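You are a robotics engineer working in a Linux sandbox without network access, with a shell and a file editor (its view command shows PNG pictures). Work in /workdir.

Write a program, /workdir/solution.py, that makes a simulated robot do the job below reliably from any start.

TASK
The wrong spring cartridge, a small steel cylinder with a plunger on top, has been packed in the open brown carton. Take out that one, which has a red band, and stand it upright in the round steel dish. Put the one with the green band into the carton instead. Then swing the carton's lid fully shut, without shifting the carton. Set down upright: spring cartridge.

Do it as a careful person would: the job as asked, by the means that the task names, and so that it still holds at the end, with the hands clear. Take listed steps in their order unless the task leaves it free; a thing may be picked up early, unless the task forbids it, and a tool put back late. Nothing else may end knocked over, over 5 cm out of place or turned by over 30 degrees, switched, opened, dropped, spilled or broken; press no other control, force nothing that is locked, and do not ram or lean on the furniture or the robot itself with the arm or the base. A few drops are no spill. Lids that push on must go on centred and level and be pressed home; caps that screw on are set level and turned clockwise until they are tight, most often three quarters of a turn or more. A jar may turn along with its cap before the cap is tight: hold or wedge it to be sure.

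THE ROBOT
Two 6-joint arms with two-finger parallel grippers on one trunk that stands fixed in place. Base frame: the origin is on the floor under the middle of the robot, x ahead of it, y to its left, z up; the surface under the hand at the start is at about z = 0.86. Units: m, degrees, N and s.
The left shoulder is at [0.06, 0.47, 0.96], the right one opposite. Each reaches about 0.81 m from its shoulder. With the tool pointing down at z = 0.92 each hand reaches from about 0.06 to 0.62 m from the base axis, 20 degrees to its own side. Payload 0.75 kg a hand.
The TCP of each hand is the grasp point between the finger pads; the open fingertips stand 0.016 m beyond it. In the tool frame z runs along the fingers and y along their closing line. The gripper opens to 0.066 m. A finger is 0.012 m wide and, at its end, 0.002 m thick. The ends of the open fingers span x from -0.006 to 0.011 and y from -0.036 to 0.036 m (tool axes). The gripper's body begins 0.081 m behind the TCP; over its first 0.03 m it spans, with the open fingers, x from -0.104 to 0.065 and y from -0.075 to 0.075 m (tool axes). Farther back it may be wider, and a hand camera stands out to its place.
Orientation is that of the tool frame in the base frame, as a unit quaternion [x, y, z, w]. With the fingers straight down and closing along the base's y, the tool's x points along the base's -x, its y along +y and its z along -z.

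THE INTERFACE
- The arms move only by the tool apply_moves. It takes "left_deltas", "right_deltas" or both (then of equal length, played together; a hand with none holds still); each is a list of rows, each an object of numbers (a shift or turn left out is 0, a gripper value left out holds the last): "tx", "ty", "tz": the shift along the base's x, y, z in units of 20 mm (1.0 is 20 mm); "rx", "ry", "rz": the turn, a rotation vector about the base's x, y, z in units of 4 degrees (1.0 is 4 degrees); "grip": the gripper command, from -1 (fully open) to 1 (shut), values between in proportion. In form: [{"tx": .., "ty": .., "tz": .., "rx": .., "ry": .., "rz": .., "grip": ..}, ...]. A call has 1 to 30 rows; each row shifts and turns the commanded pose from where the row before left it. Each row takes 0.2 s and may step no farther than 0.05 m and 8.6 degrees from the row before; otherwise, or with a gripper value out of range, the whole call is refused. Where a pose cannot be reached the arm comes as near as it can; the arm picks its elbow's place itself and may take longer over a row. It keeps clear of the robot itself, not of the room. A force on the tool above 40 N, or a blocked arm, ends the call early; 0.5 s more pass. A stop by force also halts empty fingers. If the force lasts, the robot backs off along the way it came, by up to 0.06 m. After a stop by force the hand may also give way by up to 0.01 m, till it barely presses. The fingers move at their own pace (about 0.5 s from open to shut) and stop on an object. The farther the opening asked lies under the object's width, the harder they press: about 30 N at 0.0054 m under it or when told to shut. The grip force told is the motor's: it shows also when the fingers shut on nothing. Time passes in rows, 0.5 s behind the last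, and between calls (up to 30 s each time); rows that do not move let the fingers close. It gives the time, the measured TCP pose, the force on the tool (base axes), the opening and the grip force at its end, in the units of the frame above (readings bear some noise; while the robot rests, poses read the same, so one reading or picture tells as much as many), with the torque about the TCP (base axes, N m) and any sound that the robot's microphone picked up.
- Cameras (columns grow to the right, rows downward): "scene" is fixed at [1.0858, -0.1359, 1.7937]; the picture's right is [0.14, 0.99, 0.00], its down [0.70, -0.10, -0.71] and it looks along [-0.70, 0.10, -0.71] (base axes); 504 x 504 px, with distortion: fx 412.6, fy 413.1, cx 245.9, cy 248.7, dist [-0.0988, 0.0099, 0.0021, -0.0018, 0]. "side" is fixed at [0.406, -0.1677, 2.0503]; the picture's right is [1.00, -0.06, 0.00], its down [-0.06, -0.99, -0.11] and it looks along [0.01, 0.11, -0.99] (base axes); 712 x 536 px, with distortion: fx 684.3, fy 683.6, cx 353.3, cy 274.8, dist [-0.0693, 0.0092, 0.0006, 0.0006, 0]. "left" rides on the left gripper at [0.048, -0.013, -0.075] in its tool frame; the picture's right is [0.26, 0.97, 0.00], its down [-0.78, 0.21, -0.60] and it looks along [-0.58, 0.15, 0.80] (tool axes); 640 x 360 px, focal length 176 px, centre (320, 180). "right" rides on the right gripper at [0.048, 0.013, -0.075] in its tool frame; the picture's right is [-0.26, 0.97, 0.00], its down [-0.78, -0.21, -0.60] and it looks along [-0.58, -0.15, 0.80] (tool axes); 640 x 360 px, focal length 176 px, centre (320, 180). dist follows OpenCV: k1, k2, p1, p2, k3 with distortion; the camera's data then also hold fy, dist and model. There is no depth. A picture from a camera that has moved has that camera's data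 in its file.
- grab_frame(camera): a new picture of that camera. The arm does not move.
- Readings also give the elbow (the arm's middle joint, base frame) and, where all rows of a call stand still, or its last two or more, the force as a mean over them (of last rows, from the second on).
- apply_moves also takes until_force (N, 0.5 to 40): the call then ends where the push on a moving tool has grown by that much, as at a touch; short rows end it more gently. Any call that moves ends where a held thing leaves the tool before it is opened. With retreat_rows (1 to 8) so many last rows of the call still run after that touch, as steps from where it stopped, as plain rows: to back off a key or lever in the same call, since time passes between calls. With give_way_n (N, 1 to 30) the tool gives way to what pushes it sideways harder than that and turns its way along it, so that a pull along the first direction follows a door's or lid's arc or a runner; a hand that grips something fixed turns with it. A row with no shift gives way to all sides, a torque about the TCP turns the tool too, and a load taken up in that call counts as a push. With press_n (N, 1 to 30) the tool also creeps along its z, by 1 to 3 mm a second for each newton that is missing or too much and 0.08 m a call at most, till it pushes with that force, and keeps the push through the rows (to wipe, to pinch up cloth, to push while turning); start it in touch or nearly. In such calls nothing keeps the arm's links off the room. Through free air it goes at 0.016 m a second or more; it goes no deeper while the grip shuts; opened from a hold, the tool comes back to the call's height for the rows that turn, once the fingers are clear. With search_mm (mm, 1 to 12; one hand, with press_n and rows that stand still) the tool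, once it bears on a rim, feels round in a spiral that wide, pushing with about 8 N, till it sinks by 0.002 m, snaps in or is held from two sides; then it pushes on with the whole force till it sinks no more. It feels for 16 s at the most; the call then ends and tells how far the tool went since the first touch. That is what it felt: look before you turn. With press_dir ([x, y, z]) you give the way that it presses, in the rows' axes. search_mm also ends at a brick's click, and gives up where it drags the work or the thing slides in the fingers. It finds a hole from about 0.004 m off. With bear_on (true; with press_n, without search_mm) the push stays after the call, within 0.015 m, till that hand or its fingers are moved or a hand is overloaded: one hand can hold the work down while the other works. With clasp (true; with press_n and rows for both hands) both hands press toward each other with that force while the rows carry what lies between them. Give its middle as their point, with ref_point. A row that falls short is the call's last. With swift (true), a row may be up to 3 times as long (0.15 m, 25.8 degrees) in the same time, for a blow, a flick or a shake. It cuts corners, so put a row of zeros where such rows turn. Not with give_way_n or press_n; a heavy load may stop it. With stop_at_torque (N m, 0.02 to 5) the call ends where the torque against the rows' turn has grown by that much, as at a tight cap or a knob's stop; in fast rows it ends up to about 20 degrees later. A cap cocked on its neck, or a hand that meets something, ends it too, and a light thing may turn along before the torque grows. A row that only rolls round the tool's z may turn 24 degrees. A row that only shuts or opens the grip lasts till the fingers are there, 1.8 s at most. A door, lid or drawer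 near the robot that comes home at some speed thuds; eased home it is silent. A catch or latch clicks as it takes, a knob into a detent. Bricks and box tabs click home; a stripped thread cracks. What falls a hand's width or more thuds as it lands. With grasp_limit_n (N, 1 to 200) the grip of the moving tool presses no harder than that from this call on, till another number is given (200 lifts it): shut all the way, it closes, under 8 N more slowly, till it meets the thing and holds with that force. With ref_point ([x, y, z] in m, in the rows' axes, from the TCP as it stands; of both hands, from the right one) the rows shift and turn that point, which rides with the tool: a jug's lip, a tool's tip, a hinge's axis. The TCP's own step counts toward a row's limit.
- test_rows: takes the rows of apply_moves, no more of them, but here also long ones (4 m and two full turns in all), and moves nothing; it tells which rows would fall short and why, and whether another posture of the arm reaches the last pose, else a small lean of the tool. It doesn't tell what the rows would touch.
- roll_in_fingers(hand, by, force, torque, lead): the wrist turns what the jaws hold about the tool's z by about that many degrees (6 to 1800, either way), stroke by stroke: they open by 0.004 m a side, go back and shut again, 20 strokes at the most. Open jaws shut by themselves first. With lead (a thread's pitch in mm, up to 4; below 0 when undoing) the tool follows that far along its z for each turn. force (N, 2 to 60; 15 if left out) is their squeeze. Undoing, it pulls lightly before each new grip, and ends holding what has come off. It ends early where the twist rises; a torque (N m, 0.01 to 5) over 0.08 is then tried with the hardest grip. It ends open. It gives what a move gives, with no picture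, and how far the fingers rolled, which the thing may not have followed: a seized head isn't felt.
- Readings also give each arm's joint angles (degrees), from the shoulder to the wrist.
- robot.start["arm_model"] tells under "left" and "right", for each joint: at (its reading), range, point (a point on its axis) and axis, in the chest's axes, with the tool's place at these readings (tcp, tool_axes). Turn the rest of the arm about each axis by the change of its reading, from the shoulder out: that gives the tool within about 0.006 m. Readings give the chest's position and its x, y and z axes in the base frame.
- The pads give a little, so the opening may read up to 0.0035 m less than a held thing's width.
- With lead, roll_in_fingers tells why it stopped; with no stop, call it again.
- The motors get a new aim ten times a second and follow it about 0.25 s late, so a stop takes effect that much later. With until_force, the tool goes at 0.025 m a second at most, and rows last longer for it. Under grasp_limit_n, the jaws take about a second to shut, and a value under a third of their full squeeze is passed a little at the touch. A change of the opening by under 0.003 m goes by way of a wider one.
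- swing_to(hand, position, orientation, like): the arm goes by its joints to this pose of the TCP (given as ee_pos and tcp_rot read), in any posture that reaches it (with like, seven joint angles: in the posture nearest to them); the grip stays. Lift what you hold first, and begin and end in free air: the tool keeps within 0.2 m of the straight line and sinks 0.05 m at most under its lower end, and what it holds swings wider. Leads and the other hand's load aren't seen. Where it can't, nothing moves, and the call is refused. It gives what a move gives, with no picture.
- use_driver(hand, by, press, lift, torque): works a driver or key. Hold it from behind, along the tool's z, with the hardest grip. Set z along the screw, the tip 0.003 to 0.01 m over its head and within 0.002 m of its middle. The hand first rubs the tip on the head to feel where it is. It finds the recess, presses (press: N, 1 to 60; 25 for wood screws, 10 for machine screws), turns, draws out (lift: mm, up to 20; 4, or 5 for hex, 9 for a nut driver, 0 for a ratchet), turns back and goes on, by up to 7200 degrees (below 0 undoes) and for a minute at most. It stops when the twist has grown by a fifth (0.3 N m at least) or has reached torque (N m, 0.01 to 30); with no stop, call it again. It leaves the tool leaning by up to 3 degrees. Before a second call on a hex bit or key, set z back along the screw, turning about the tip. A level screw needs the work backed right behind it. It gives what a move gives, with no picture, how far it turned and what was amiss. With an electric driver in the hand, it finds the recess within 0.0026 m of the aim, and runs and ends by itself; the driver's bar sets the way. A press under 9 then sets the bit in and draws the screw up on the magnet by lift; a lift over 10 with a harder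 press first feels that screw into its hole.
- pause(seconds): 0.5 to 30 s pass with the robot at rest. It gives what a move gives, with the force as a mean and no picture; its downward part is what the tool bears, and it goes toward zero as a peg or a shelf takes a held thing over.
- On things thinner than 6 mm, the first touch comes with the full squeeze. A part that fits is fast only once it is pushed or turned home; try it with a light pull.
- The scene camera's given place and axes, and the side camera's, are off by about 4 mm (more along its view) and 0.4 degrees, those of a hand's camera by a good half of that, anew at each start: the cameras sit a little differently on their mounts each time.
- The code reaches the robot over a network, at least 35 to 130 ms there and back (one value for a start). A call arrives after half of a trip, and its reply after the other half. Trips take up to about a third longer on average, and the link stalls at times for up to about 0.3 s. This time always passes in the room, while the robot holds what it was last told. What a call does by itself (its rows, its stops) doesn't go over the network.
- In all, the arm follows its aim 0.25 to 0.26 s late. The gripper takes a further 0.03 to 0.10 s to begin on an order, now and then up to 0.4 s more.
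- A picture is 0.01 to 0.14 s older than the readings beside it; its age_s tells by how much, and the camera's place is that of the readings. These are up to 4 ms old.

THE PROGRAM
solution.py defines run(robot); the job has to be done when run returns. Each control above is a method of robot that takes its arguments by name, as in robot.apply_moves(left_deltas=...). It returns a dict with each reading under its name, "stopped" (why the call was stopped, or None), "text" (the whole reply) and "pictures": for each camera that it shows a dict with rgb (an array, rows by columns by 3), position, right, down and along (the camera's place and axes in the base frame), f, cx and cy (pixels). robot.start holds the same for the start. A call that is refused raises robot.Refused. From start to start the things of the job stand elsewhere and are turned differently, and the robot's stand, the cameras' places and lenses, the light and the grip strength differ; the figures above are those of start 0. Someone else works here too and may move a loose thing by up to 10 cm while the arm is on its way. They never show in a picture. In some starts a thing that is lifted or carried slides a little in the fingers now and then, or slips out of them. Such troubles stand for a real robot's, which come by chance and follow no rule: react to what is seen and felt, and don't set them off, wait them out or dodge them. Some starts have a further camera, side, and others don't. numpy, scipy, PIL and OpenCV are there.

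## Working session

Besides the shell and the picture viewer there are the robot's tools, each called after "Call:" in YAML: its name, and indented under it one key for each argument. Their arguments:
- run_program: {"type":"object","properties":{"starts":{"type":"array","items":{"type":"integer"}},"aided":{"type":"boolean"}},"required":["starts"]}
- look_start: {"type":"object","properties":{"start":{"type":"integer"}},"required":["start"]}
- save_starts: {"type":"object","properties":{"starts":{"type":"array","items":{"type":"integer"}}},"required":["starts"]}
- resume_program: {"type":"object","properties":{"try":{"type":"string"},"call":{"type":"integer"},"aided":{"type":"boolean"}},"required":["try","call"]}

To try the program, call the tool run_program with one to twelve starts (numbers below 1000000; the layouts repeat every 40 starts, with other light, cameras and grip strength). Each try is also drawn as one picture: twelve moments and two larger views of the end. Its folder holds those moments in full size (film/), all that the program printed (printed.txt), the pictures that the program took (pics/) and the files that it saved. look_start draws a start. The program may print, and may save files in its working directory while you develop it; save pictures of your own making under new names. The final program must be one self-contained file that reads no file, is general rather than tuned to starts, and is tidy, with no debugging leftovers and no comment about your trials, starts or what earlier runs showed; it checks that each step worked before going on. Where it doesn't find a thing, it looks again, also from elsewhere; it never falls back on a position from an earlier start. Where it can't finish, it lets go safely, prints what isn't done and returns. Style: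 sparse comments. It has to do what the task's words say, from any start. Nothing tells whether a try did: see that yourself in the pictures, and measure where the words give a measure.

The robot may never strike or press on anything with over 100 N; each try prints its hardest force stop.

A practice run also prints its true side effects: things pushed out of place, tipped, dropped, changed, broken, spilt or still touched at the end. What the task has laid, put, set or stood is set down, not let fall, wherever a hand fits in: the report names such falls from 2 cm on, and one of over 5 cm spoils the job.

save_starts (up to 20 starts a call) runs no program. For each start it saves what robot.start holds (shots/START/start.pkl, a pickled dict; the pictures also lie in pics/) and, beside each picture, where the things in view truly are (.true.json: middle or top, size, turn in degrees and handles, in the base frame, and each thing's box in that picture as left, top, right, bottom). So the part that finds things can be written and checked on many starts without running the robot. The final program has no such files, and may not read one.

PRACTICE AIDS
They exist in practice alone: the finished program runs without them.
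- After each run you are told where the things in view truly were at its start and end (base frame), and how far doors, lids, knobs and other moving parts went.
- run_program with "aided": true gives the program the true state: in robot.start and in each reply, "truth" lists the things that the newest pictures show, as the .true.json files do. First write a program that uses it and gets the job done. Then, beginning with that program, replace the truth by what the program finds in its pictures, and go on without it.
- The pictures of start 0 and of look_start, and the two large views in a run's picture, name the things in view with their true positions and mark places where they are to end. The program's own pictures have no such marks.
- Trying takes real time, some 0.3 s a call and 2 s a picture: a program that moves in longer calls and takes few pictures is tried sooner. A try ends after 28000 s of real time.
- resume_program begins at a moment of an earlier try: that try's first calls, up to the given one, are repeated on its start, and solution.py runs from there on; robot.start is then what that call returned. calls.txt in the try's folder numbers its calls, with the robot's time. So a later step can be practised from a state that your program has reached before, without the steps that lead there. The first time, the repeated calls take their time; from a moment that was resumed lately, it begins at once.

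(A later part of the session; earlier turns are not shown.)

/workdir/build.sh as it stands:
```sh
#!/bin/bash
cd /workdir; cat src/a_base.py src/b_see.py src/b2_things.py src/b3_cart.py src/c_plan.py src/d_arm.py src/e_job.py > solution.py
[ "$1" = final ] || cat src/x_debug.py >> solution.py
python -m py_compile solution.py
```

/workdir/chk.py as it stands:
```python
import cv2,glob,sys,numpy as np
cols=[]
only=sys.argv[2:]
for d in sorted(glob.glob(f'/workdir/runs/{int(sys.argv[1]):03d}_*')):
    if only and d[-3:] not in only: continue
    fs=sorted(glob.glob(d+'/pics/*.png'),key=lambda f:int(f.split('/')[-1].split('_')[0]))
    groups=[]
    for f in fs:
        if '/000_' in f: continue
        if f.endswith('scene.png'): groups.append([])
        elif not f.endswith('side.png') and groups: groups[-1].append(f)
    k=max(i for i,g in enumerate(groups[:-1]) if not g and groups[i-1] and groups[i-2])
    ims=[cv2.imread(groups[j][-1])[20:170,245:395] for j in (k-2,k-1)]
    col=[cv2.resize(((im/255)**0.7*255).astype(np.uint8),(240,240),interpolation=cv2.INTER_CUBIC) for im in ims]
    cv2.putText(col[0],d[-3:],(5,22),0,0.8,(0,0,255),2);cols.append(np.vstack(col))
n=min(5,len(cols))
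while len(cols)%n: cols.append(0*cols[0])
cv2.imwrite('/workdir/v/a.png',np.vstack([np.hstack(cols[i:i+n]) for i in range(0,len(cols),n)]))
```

```bash
cd /workdir && grep -n "#" solution.py | head -80; grep -n "open(\|imwrite\|truth\|pickle\|imread" solution.py
```

```text
17:# Carton: half length, half width, height, card thickness, lid length. The hinge is on its +y side.
20:# Cartridge: the height of its middle, standing and lying; from there, its band, and (radius, from, to) of its
21:# hexagonal foot, its body, and the plunger's stem and head.
29:# The fingers' openings: the widest, the usual one, and one that takes a cartridge lengthwise.
31:# Tool frame: where a held cartridge's middle belongs, the fingertips, the camera, a place in its clear view.
33:# An aim tells where a cartridge is to be set down, and how high its middle then rests. These are for detours.
35:# A cartridge is held by its body or, where room is short, this much higher by the plunger's head.
37:# Poses are rated by the room round the hand, up to ROOM, less costs, as for each degree that a cartridge is set askew.
38:# What is lacking to TIGHT counts thrice.
40:# The way down to a cartridge or its place has about so many levels, this far apart.
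42:# How far off a hand may be (shifts and turns) at a first look and at a later one; its sag per reach squared.
352:    # Much blur finds edges from farther off, but may lead to the wrong ones.
387:    # At the edge it has wood on one side only, and shows as a break in the edge's line.
546:    # Nothing is known of the bench far behind the lid, where tall things may stand.
561:        # A slight push near the hinge swings the lid far, so it is given a wider berth.
599:    # Fingertips astride the dish's wall would shut on it, so they have to stay above it.
665:        # A load near the bench's edge is drawn in over the bench.
804:            # A stretched arm overshoots.
852:        # Among the shunned poses are those of grasps and placings that went wrong.
854:        # The arm at work, the cartridge being dealt with, and those lifted but not yet set down.
869:    # Moving
918:    # Looking
965:            # From beside it, the carton shows too little to tell more than its own place.
980:        # From afar the floor tells its distance best, from close by its size does.
1035:                # A fit without a band right beside the other cartridge is that one, mistaken for lying.
1047:    # Picking and placing
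1141:            # What gives way as the hand follows it is being pushed.
1160:            # Low down, the camera may come to lie beyond a wall. The last sighting has to do then.
1171:                # Where it seems to float or to be sunk, the hand is lower or higher than was thought.
1176:        # Over a lying cartridge the fingers are lined up a little higher, so that they don't drag on the floor.
1182:        # Squeezed hard lengthwise, the plunger would be pressed in and its head would bite into the pad.
1227:                # From higher up, a hand that leans far doesn't have the dish in view.
1292:    # The lid
1302:        # A lid that lies far back is lifted near its edge, with the hand square to it.
1370:        # The red one may have been moved meanwhile.
```

```bash
cd /workdir && python chk.py 67 && cat runs/067_start737/printed.txt; cmp solution.py old/solution_v38_final.py && echo same
```

```text
Trying again: the cartridge is out of sight.
Done.
same
```

View /workdir/runs/067_start737/film.png

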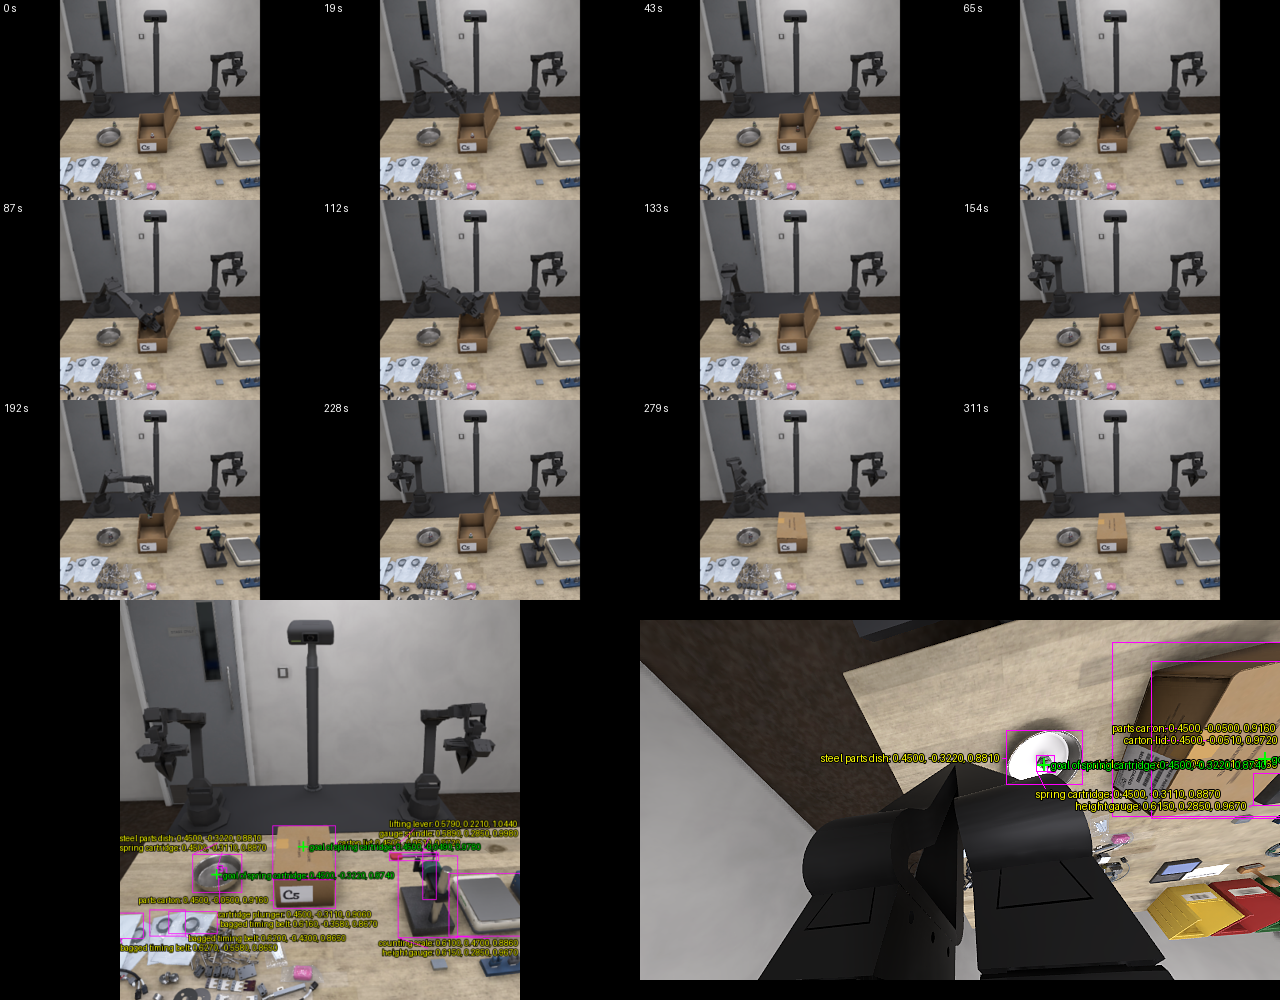

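View /workdir/v/a.png

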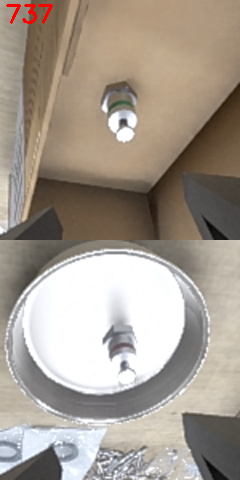

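```bash
cd /workdir && cat src/x_debug.py && sed -n 285,300p runs/065_start737/calls.txt | cut -c1-200; sed -n 1340,1378p solution.py
```

```text
import pickle, traceback, time
_run = run
LOG, TRUTH, T = [], {}, [0.0]
np.set_printoptions(precision=1, suppress=True, linewidth=200)
_out, _calls = open('trace.txt', 'w'), open('moves.txt', 'w', buffering=1)


def note(*a):
    print('%6.1f' % T[0], *a, file=_out, flush=True)


def mm(v):
    return (np.asarray(v) * 1000).round().astype(int)


def aim_text(a):
    return {STAND: 'stand', LAY: 'lay', LAY_INSIDE: 'layin'}.get(a, a[0])


def pose_text(p):
    return f'{mm(p[:3])}{p[3:].round().astype(int)}'


class Spy:
    def __init__(self, robot):
        self._r, self.start, self.Refused, self.calls = robot, robot.start, robot.Refused, 0
        if 'left' not in robot.start['pictures']:
            self.start = dict(robot.start, pictures={c: robot.grab_frame(camera=c)['pictures'][c] for c in ('scene', 'side', 'left', 'right')})
        if NOSIDE:
            self.start = dict(self.start, pictures={c: p for c, p in self.start['pictures'].items() if c != 'side'})
        self.eat(robot.start)

    def eat(self, r):
        T[0] = r.get('t', T[0])
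        if 'truth' in r:
            TRUTH['parts'] = [(mm(t['centre']).tolist(), t['tilt']) for t in r['truth'] if t['name'] == 'spring cartridge']
            for t in r['truth']:
                if t['name'] == 'parts carton': TRUTH['carton'] = mm(t['centre'][:2]).tolist() + [t['yaw']]
                if t['name'] == 'dish': TRUTH['dish'] = mm(t['top'][:2]).tolist()
                if t['name'] == 'carton lid': TRUTH['lid'] = t['now']

    def __getattr__(self, name):
        def call(**k):
            r = getattr(self._r, name)(**k)
            self.calls += 1
            self.eat(r)
            if name == 'grab_frame':
                LOG.append(dict(t=T[0], call=self.calls, camera=k['camera'], picture=r['pictures'][k['camera']], truth=dict(TRUTH), fits=[]))
                note(f'#{len(LOG) - 1} call {self.calls}', k['camera'], TRUTH)
            else:
                h = 'left' if 'left_deltas' in k else 'right'
                print(self.calls, T[0], h, len(k.get(h + '_deltas', [])), mm(r[h + '_ee_pos']), r[h + '_finger_gap'], r[h + '_gripper_force'], r[h + '_wrist_force'], r[h + '_joint angles'], r.get('stopped'), TRUTH, file=_calls)
            if 'out of reach' in r.get('text', ''): note('!! short', re.search('can: (.*)', r['text'])[1][:60])
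            heard = [l for l in r.get('text', '').split('\n') if 'heard' in l]
            if r.get('stopped') or heard: note('   !!', r.get('stopped'), heard)
            return r
        return call


def wrap(owner, name, after, before=None):
    f = getattr(owner, name) if owner else globals()[name]
    def g(*a, **k):
        if before: before(*a)
        r = f(*a, **k)
        after(r, *a)
        return r
    setattr(owner, name, g) if owner else globals().__setitem__(name, g)


def _look(v, arm):
    LOG[-1].update(arm=SimpleNamespace(position=arm.position, axes=arm.axes, gap=arm.gap, shift=arm.shift, twist=arm.twist))
    note('   at', mm(arm.position), 'want', pose_text(arm.pose), 'dz', mm(arm.shift[2]), 'E', Rotation.from_matrix(arm.twist).as_rotvec(degrees=True), 'gap', arm.gap)


def _hand(r, view, edges, spread):
    LOG[-1]['fits'].append(view.pixels((edges[0] - view.tcp - r[0]) @ r[1] + view.tcp))
    note('   hand', mm(r[0]), Rotation.from_matrix(r[1]).as_rotvec(degrees=True), round(r[2], 2))


def _cart(r, view, middle, axis, *a):
    B = np.c_[(*across(r[1]), r[1])]
    LOG[-1]['fits'].append(view.pixels(cartridge_edges((view.position - r[0]) @ B)[0] @ B.T + r[0]))
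    note('   cart', mm(r[0]), 'moved', mm(r[0] - middle), 'axis', (r[1] * 57).round(), 'fit', round(r[2], 2), 'red', round(r[3], 2))


wrap(Arm, 'look', _look)
wrap(None, 'fit_hand', _hand)
wrap(None, 'fit_cartridge', _cart)
wrap(None, 'find_carton', lambda r, *a: note('carton', mm(r[1][:2]), r[1][2:], round(r[0], 2)))
wrap(None, 'find_dish', lambda r, *a: note('dish', mm(r[1]), round(r[0], 2)))
wrap(None, 'likely_spots', lambda r, *a: note('   spots', [mm(p[:2]).tolist() for p in r]))
wrap(None, 'way_out', lambda r, arm, p, w: len(r) > 2 and note('   way', pose_text(r[0]), pose_text(r[-1]), mm(rate(arm, r, w))))
wrap(None, 'route', lambda r, arm, g, w: note('   route', arm.hand, pose_text(g), len(r), mm(rate(arm, r, w, arm.gap).min())))
wrap(Job, 'sight_lid', lambda r, j: note('lidseen', j.carton[3], TRUTH.get('lid'), 'open', round(OPENFIT[-1], 2)))
OPENFIT = []
wrap(None, 'open_lid', lambda r, *a: OPENFIT.append(r[0]))

wrap(Arm, 'reach', lambda r, arm, p, w=0.003, *a: (r := np.linalg.norm(arm.position - p[:3])) > max(w, 0.005) and note('   reach off', mm(r), mm(arm.position - p[:3]), pose_text(p)))
wrap(Arm, 'grip', lambda r, arm, g, *f: note('grip', g, arm.gap, mm(arm.position)))
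wrap(Arm, 'touch_down', lambda r, arm, h, *a: note('touch', mm(arm.position[2] - h), 'load' if r else 'NOSTALL', arm.load and (mm(arm.load.middle).tolist(), int(stance(arm.load.axis)))))
wrap(Job, 'grasp_pose', lambda r, j, arm, part, hold, *s: note('   grasp', arm.hand, hold, mm(r[0]), pose_text(r[1])))
wrap(Job, 'drop_pose', lambda r, j, arm, aim: note('   drop', aim_text(aim), mm(r[0]), pose_text(r[1])))
wrap(Job, 'choose', lambda r, *a: note('choose', r and (r[0].hand[0], 'head' if r[1].args[2] else 'body', aim_text(r[3]) + '*' * r[1].args[4], mm(r[1]()[0]))))
wrap(Job, 'locate', lambda r, *a: note('found', r.colour, mm(r.middle), (r.axis * 10).round(), round(r.fit, 2)))
for _n in ('pick', 'put', 'survey', 'swing_lid', 'press_lid'):
    wrap(Job, _n, lambda r, *a: None, lambda *a, n=_n: note('BEGIN', n))
_print = print


def print(*a, **k):
    if 'file' not in k:
        note('SAY', *a)
    _print(*a, **k)


DROPS, NOSIDE, BLIND, WIDELID = 0, 0, 0, 0
if BLIND:
    _spots = likely_spots
    likely_spots = lambda views, world, near=None: [] if near is None else _spots(views, world, near)
_lower, _dropped = Job.lower, [0]


def lower(self, arm, plan, sight, lowest):
    if lowest and _dropped[0] < DROPS and abs(stance(arm.load.axis)) < 30 and self.vessel_at(arm.position) == ('carton' if self.colour == 'red' else None):
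        _dropped[0] += 1
        rng = np.random.default_rng(int(1e6 * abs(self.dish[0])))
        up = way_out(arm, arm.pose, self)
        self.thread(arm, up[1:])
        path = route(arm, way_out(arm, plan(), self)[-1], self)
        k = rng.integers(1, len(path))
        arm.follow(path[:k], rest=0)
        note('DROP', k, len(path))
        arm.follow(path[k:k + 3], gap=0.04)
        arm.grip(0)
    return _lower(self, arm, plan, sight, lowest)


Job.lower = lower


def _deliver(self, *a):
    if _dropped[0]: return True
    _dropped[0] = 1
    self.survey()
    arm = self.right
    arm.grip(0)
    goal = np.random.default_rng(int(1e6 * abs(self.dish[0]))).uniform(135, 185)
    a = np.linspace(85, goal, 12)
    path = anchored(np.c_[self.on_lid(-0.05, 0.055, a), np.full(12, 65), np.interp(a, (110, 170), (45, 30)), 0 * a], TIP)
    self.travel(arm, path[0] + (0, -0.02, 0.03, 0, 0, 0))
    arm.follow(path, step=0.006)
    arm.follow([path[-1] + (0, -0.03, 0.06, 0, 0, 0)])
    self.carton[3] = goal
    note('SAY opened', TRUTH['lid'])
    return True


if WIDELID: Job.deliver = _deliver


def run(robot):
    spy = Spy(robot)
    try:
        _run(spy)
    except Exception:
        note(traceback.format_exc())
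        print(traceback.format_exc()[-300:])
    finally:
        note('DONE', spy.calls, TRUTH)
        for l in LOG:
            l['picture'] = dict(l['picture'], rgb=cv2.imencode('.png', np.asarray(l['picture']['rgb']))[1])
        pickle.dump(LOG, open('log.pkl', 'wb'))
285 386.8 s apply_moves
286 388.5 s apply_moves
287 389.7 s apply_moves
288 390.8 s apply_moves
289 392.0 s apply_moves
290 393.4 s apply_moves
291 394.3 s apply_moves
292 395.3 s apply_moves
293 397.4 s apply_moves
294 399.6 s apply_moves
295 399.6 s grab_frame
296 399.7 s grab_frame
297 403.7 s apply_moves
298 403.7 s grab_frame
299 409.6 s apply_moves
300 411.9 s apply_moves
        if self.carton[3] > 15:
            self.survey()
            self.swing_lid()
            self.sight_lid()
        if self.carton[3] > 15:
            return False
        home = self.press_lid()
        self.sight_lid()
        return home and self.carton[3] == 0


def persist(step, tries):
    """Repeat a step till it reports that it is done. False if it can't be."""
    for _ in range(tries):
        try:
            if step():
                return True
        except Setback as setback:
            print(f'Trying again: {setback}.')
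        except Failed as failure:
            print(f'Giving up: {failure}.')
            break
    return False


def run(robot):
    job = Job(robot)
    red = persist(partial(job.deliver, 'red', 'dish'), 30)
    green = red and persist(partial(job.deliver, 'green', 'carton'), 30)
    if green:
        # The red one may have been moved meanwhile.
        red = persist(partial(job.deliver, 'red', 'dish'), 8)
    empty = persist(job.let_go, 3)
    lid = green and empty and persist(job.shut_lid, 4)
    clear = persist(job.rest, 3)
    checks = {'red cartridge upright in the dish': red, 'green cartridge upright in the carton': green,
              'lid shut': lid, 'hands clear': empty and clear}
    undone = [name for name, done in checks.items() if not done]
    print(f"Not done: {'; '.join(undone)}." if undone else 'Done.')
```

```bash
cd /workdir && ./build.sh && head -1378 solution.py | cmp - old/solution_v38_final.py && echo "debug = final + logging"
```

```text
debug = final + logging
```

Call:
resume_program:
  try: "065_start737"
  call: 294

```text
start 737: the program ran to its end; ended at 758 s after 243 calls; force stops 0; side effects: none; picture: runs/068_start737/film.png
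truly, at the start (base frame, m): spring cartridge middle [0.45, -0.049, 0.876], turned -90.0 degrees; dish top [0.45, -0.322, 0.874], turned -77.0 degrees; spring cartridge middle [0.318, -0.313, 0.873], turned -55.0 degrees; parts carton middle [0.45, -0.05, 0.916], turned 0.0 degrees; carton lid middle [0.45, 0.061, 1.054], turned to 110.1 degrees (shut 0.0, open 175.0); cartridge plunger middle [0.318, -0.313, 0.892], slid to -0.0 (shut 0.0, open 0.009); tare key middle [0.52, 0.446, 0.888], slid to -0.0 (shut 0.0, open 0.002); sample key middle [0.52, 0.42, 0.888], slid to -0.0 (shut 0.0, open 0.002); steel parts dish middle [0.45, -0.322, 0.881], turned -77.0 degrees; tester power switch middle [0.528, 0.62, 0.895], turned to -35.0 degrees (shut -35.0, open 35.0); gauge spindle middle [0.589, 0.285, 0.998], slid to -0.0 (shut 0.0, open 0.03); lifting lever middle [0.579, 0.221, 1.044], turned to 0.0 degrees (shut 0.0, open 30.0); counting scale middle [0.61, 0.47, 0.886], turned -90.0 degrees; carton tuck flap middle [0.45, 0.077, 1.128], turned to -4.0 degrees (shut -4.0, open 35.0); bagged timing belt middle [0.62, -0.43, 0.865], turned 16.0 degrees; height gauge middle [0.615, 0.285, 0.967], turned -90.0 degrees
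truly, at the end (base frame, m): spring cartridge middle [0.452, -0.346, 0.887], turned 97.0 degrees; dish top [0.45, -0.322, 0.874], turned -77.0 degrees; parts carton middle [0.45, -0.05, 0.916], turned 0.0 degrees; carton lid middle [0.45, -0.051, 0.972], turned to -0.0 degrees (shut 0.0, open 175.0); cartridge plunger middle [0.452, -0.346, 0.906], slid to -0.0 (shut 0.0, open 0.009); steel parts dish middle [0.45, -0.322, 0.881], turned -77.0 degrees; tare key middle [0.52, 0.446, 0.888], slid to -0.0 (shut 0.0, open 0.002); sample key middle [0.52, 0.42, 0.888], slid to -0.0 (shut 0.0, open 0.002); gauge spindle middle [0.589, 0.285, 0.998], slid to -0.0 (shut 0.0, open 0.03); tester power switch middle [0.528, 0.62, 0.895], turned to -35.0 degrees (shut -35.0, open 35.0); lifting lever middle [0.579, 0.221, 1.044], turned to 0.0 degrees (shut 0.0, open 30.0); counting scale middle [0.61, 0.47, 0.886], turned -90.0 degrees; bagged timing belt middle [0.62, -0.43, 0.865], turned 16.0 degrees; bagged timing belt middle [0.616, -0.358, 0.867], turned -11.0 degrees; bagged timing belt middle [0.627, -0.558, 0.865], turned 6.0 degrees; height gauge middle [0.615, 0.285, 0.967], turned -90.0 degrees
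truly, parts that move: carton lid turns from 0 (shut) to 175 (open) degrees: 110.1 at the start, -0 to 110.6 on the way, -0 at the end; cartridge plunger slides from 0 (shut) to 9 (open) mm: -0 at the start, -0 to 6 on the way, -0 at the end; tare key slides from 0 (shut) to 2 (open) mm: -0 at the start, -0 to -0 on the way, -0 at the end; sample key slides from 0 (shut) to 2 (open) mm: -0 at the start, -0 to -0 on the way, -0 at the end; tester power switch turns from -35 (shut) to 35 (open) degrees: -35 at the start, -35 to -35 on the way, -35 at the end; gauge spindle slides from 0 (shut) to 30 (open) mm: -0 at the start, -0 to -0 on the way, -0 at the end; lifting lever turns from 0 (shut) to 30 (open) degrees: 0 at the start, 0 to 0 on the way, 0 at the end; carton tuck flap turns from -4 (shut) to 35 (open) degrees: -4 at the start, -4 to 0.8 on the way, -0.6 at the end
Trying again: stopped in row 3 (right hand): the held thing left the tool; the commanded pose is now the measured one.
Trying again: the cartridge slipped out of the fingers.
Done.
```

```bash
cd /workdir && ./build.sh final && cmp solution.py old/solution_v38_final.py && echo "final restored"
```

```text
final restored
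```

View /workdir/runs/068_start737/film.png

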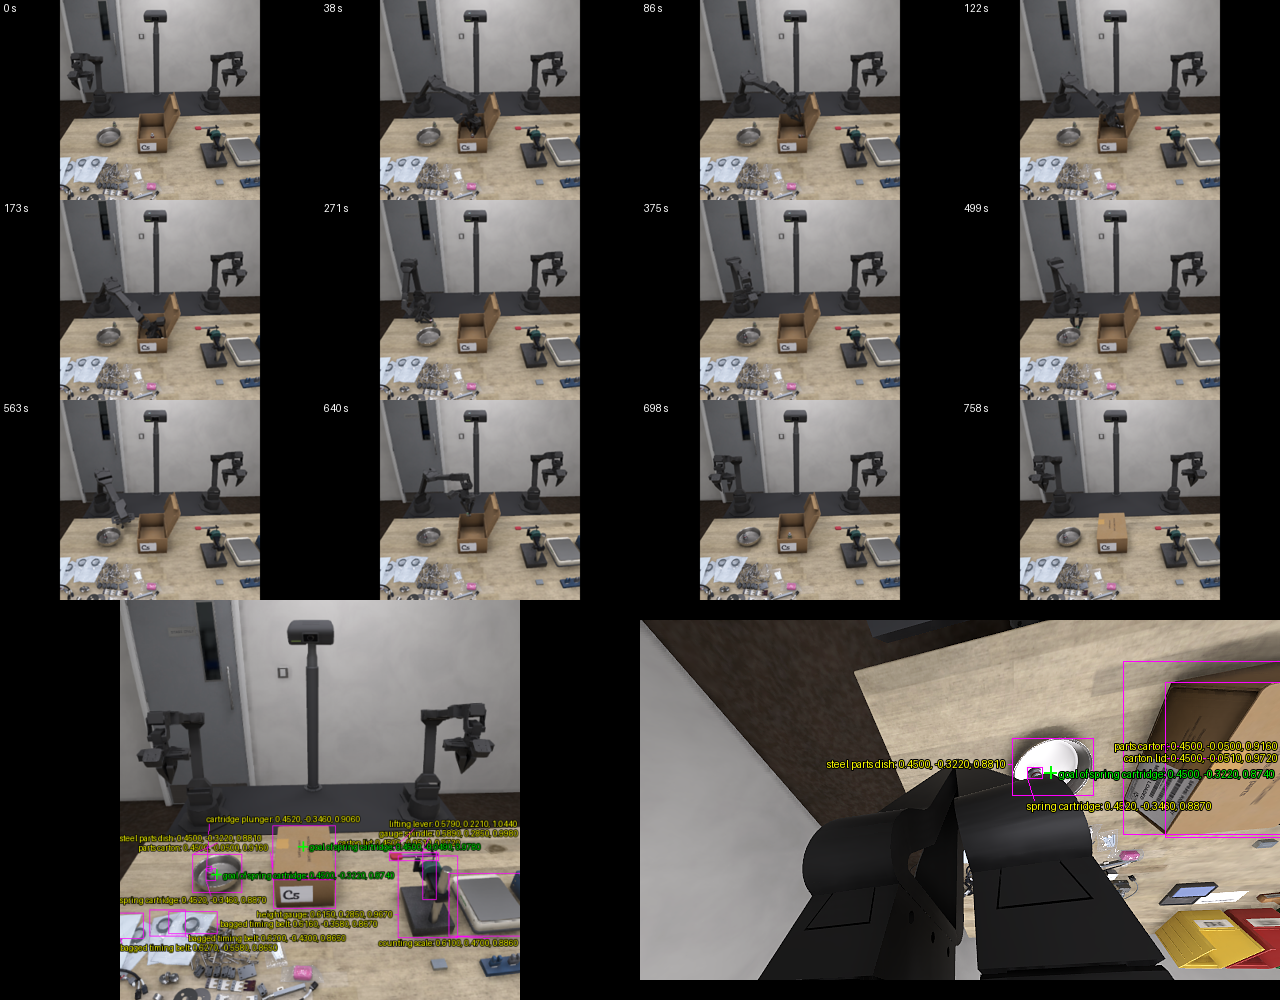

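```bash
cd /workdir && python chk.py 68; grep -E "found|SAY|BEGIN|choose|touch|!!" runs/068_start737/trace.txt | cut -c1-170; cmp solution.py old/solution_v38_final.py && echo final
```

```text
 399.6 BEGIN survey
 405.5 found green [ 366 -297  872] [ 8.  6. -1.] 0.59
 413.4 found red [ 449 -346  891] [ 0.  0. 10.] 0.57
 413.4 BEGIN survey
 423.8 found green [ 365 -293  872] [ 8.  6. -1.] 0.61
 423.8 choose ('r', 'body', 'lay*', np.int64(-11))
 423.8 BEGIN pick
 453.1    !! None ['heard: click']
 453.1 BEGIN put
 458.0    !! stopped in row 3 (right hand): the held thing left the tool; the commanded pose is now the measured one []
 458.0 SAY Trying again: stopped in row 3 (right hand): the held thing left the tool; the commanded pose is now the measured one.
 458.0 BEGIN survey
 458.0 BEGIN put
 462.6 SAY Trying again: the cartridge slipped out of the fingers.
 462.6 BEGIN survey
 478.0 found green [ 346 -292  872] [10.  2. -1.] 0.56
 478.0 choose ('r', 'body', 'lay', np.int64(14))
 478.0 BEGIN pick
 499.0 BEGIN put
 524.7 touch -1 load ([4, 3, 10], 117)
 527.4 BEGIN survey
 538.0 found green [ 275 -258  872] [ 9.  3. -1.] 0.6
 538.0 choose ('r', 'body', 'stand', np.int64(4))
 538.0 BEGIN pick
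 564.9 BEGIN put
 595.1 touch 5 load ([0, 0, 12], -48)
 597.3 BEGIN survey
 612.0 found green [ 278 -187  876] [ 0.  0. 10.] 0.67
 612.0 choose ('r', 'body', 'carton', np.int64(16))
 612.0 BEGIN pick
 627.7 BEGIN put
 662.3 touch -1 load ([0, 3, 15], 4)
 664.5 BEGIN survey
 682.6 found green [444 -64 879] [ 0.  0. 10.] 0.68
 682.6 BEGIN survey
 691.6 found red [ 451 -345  890] [ 0.  0. 10.] 0.45
 691.6 BEGIN survey
 697.4 BEGIN swing_lid
 726.0 BEGIN press_lid
 742.2    !! None ['heard: thud']
 746.1 touch -9 load None
 757.7 SAY Done.
final
```

View /workdir/v/a.png

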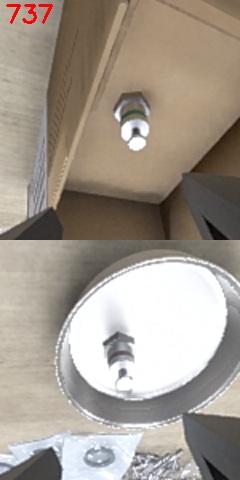

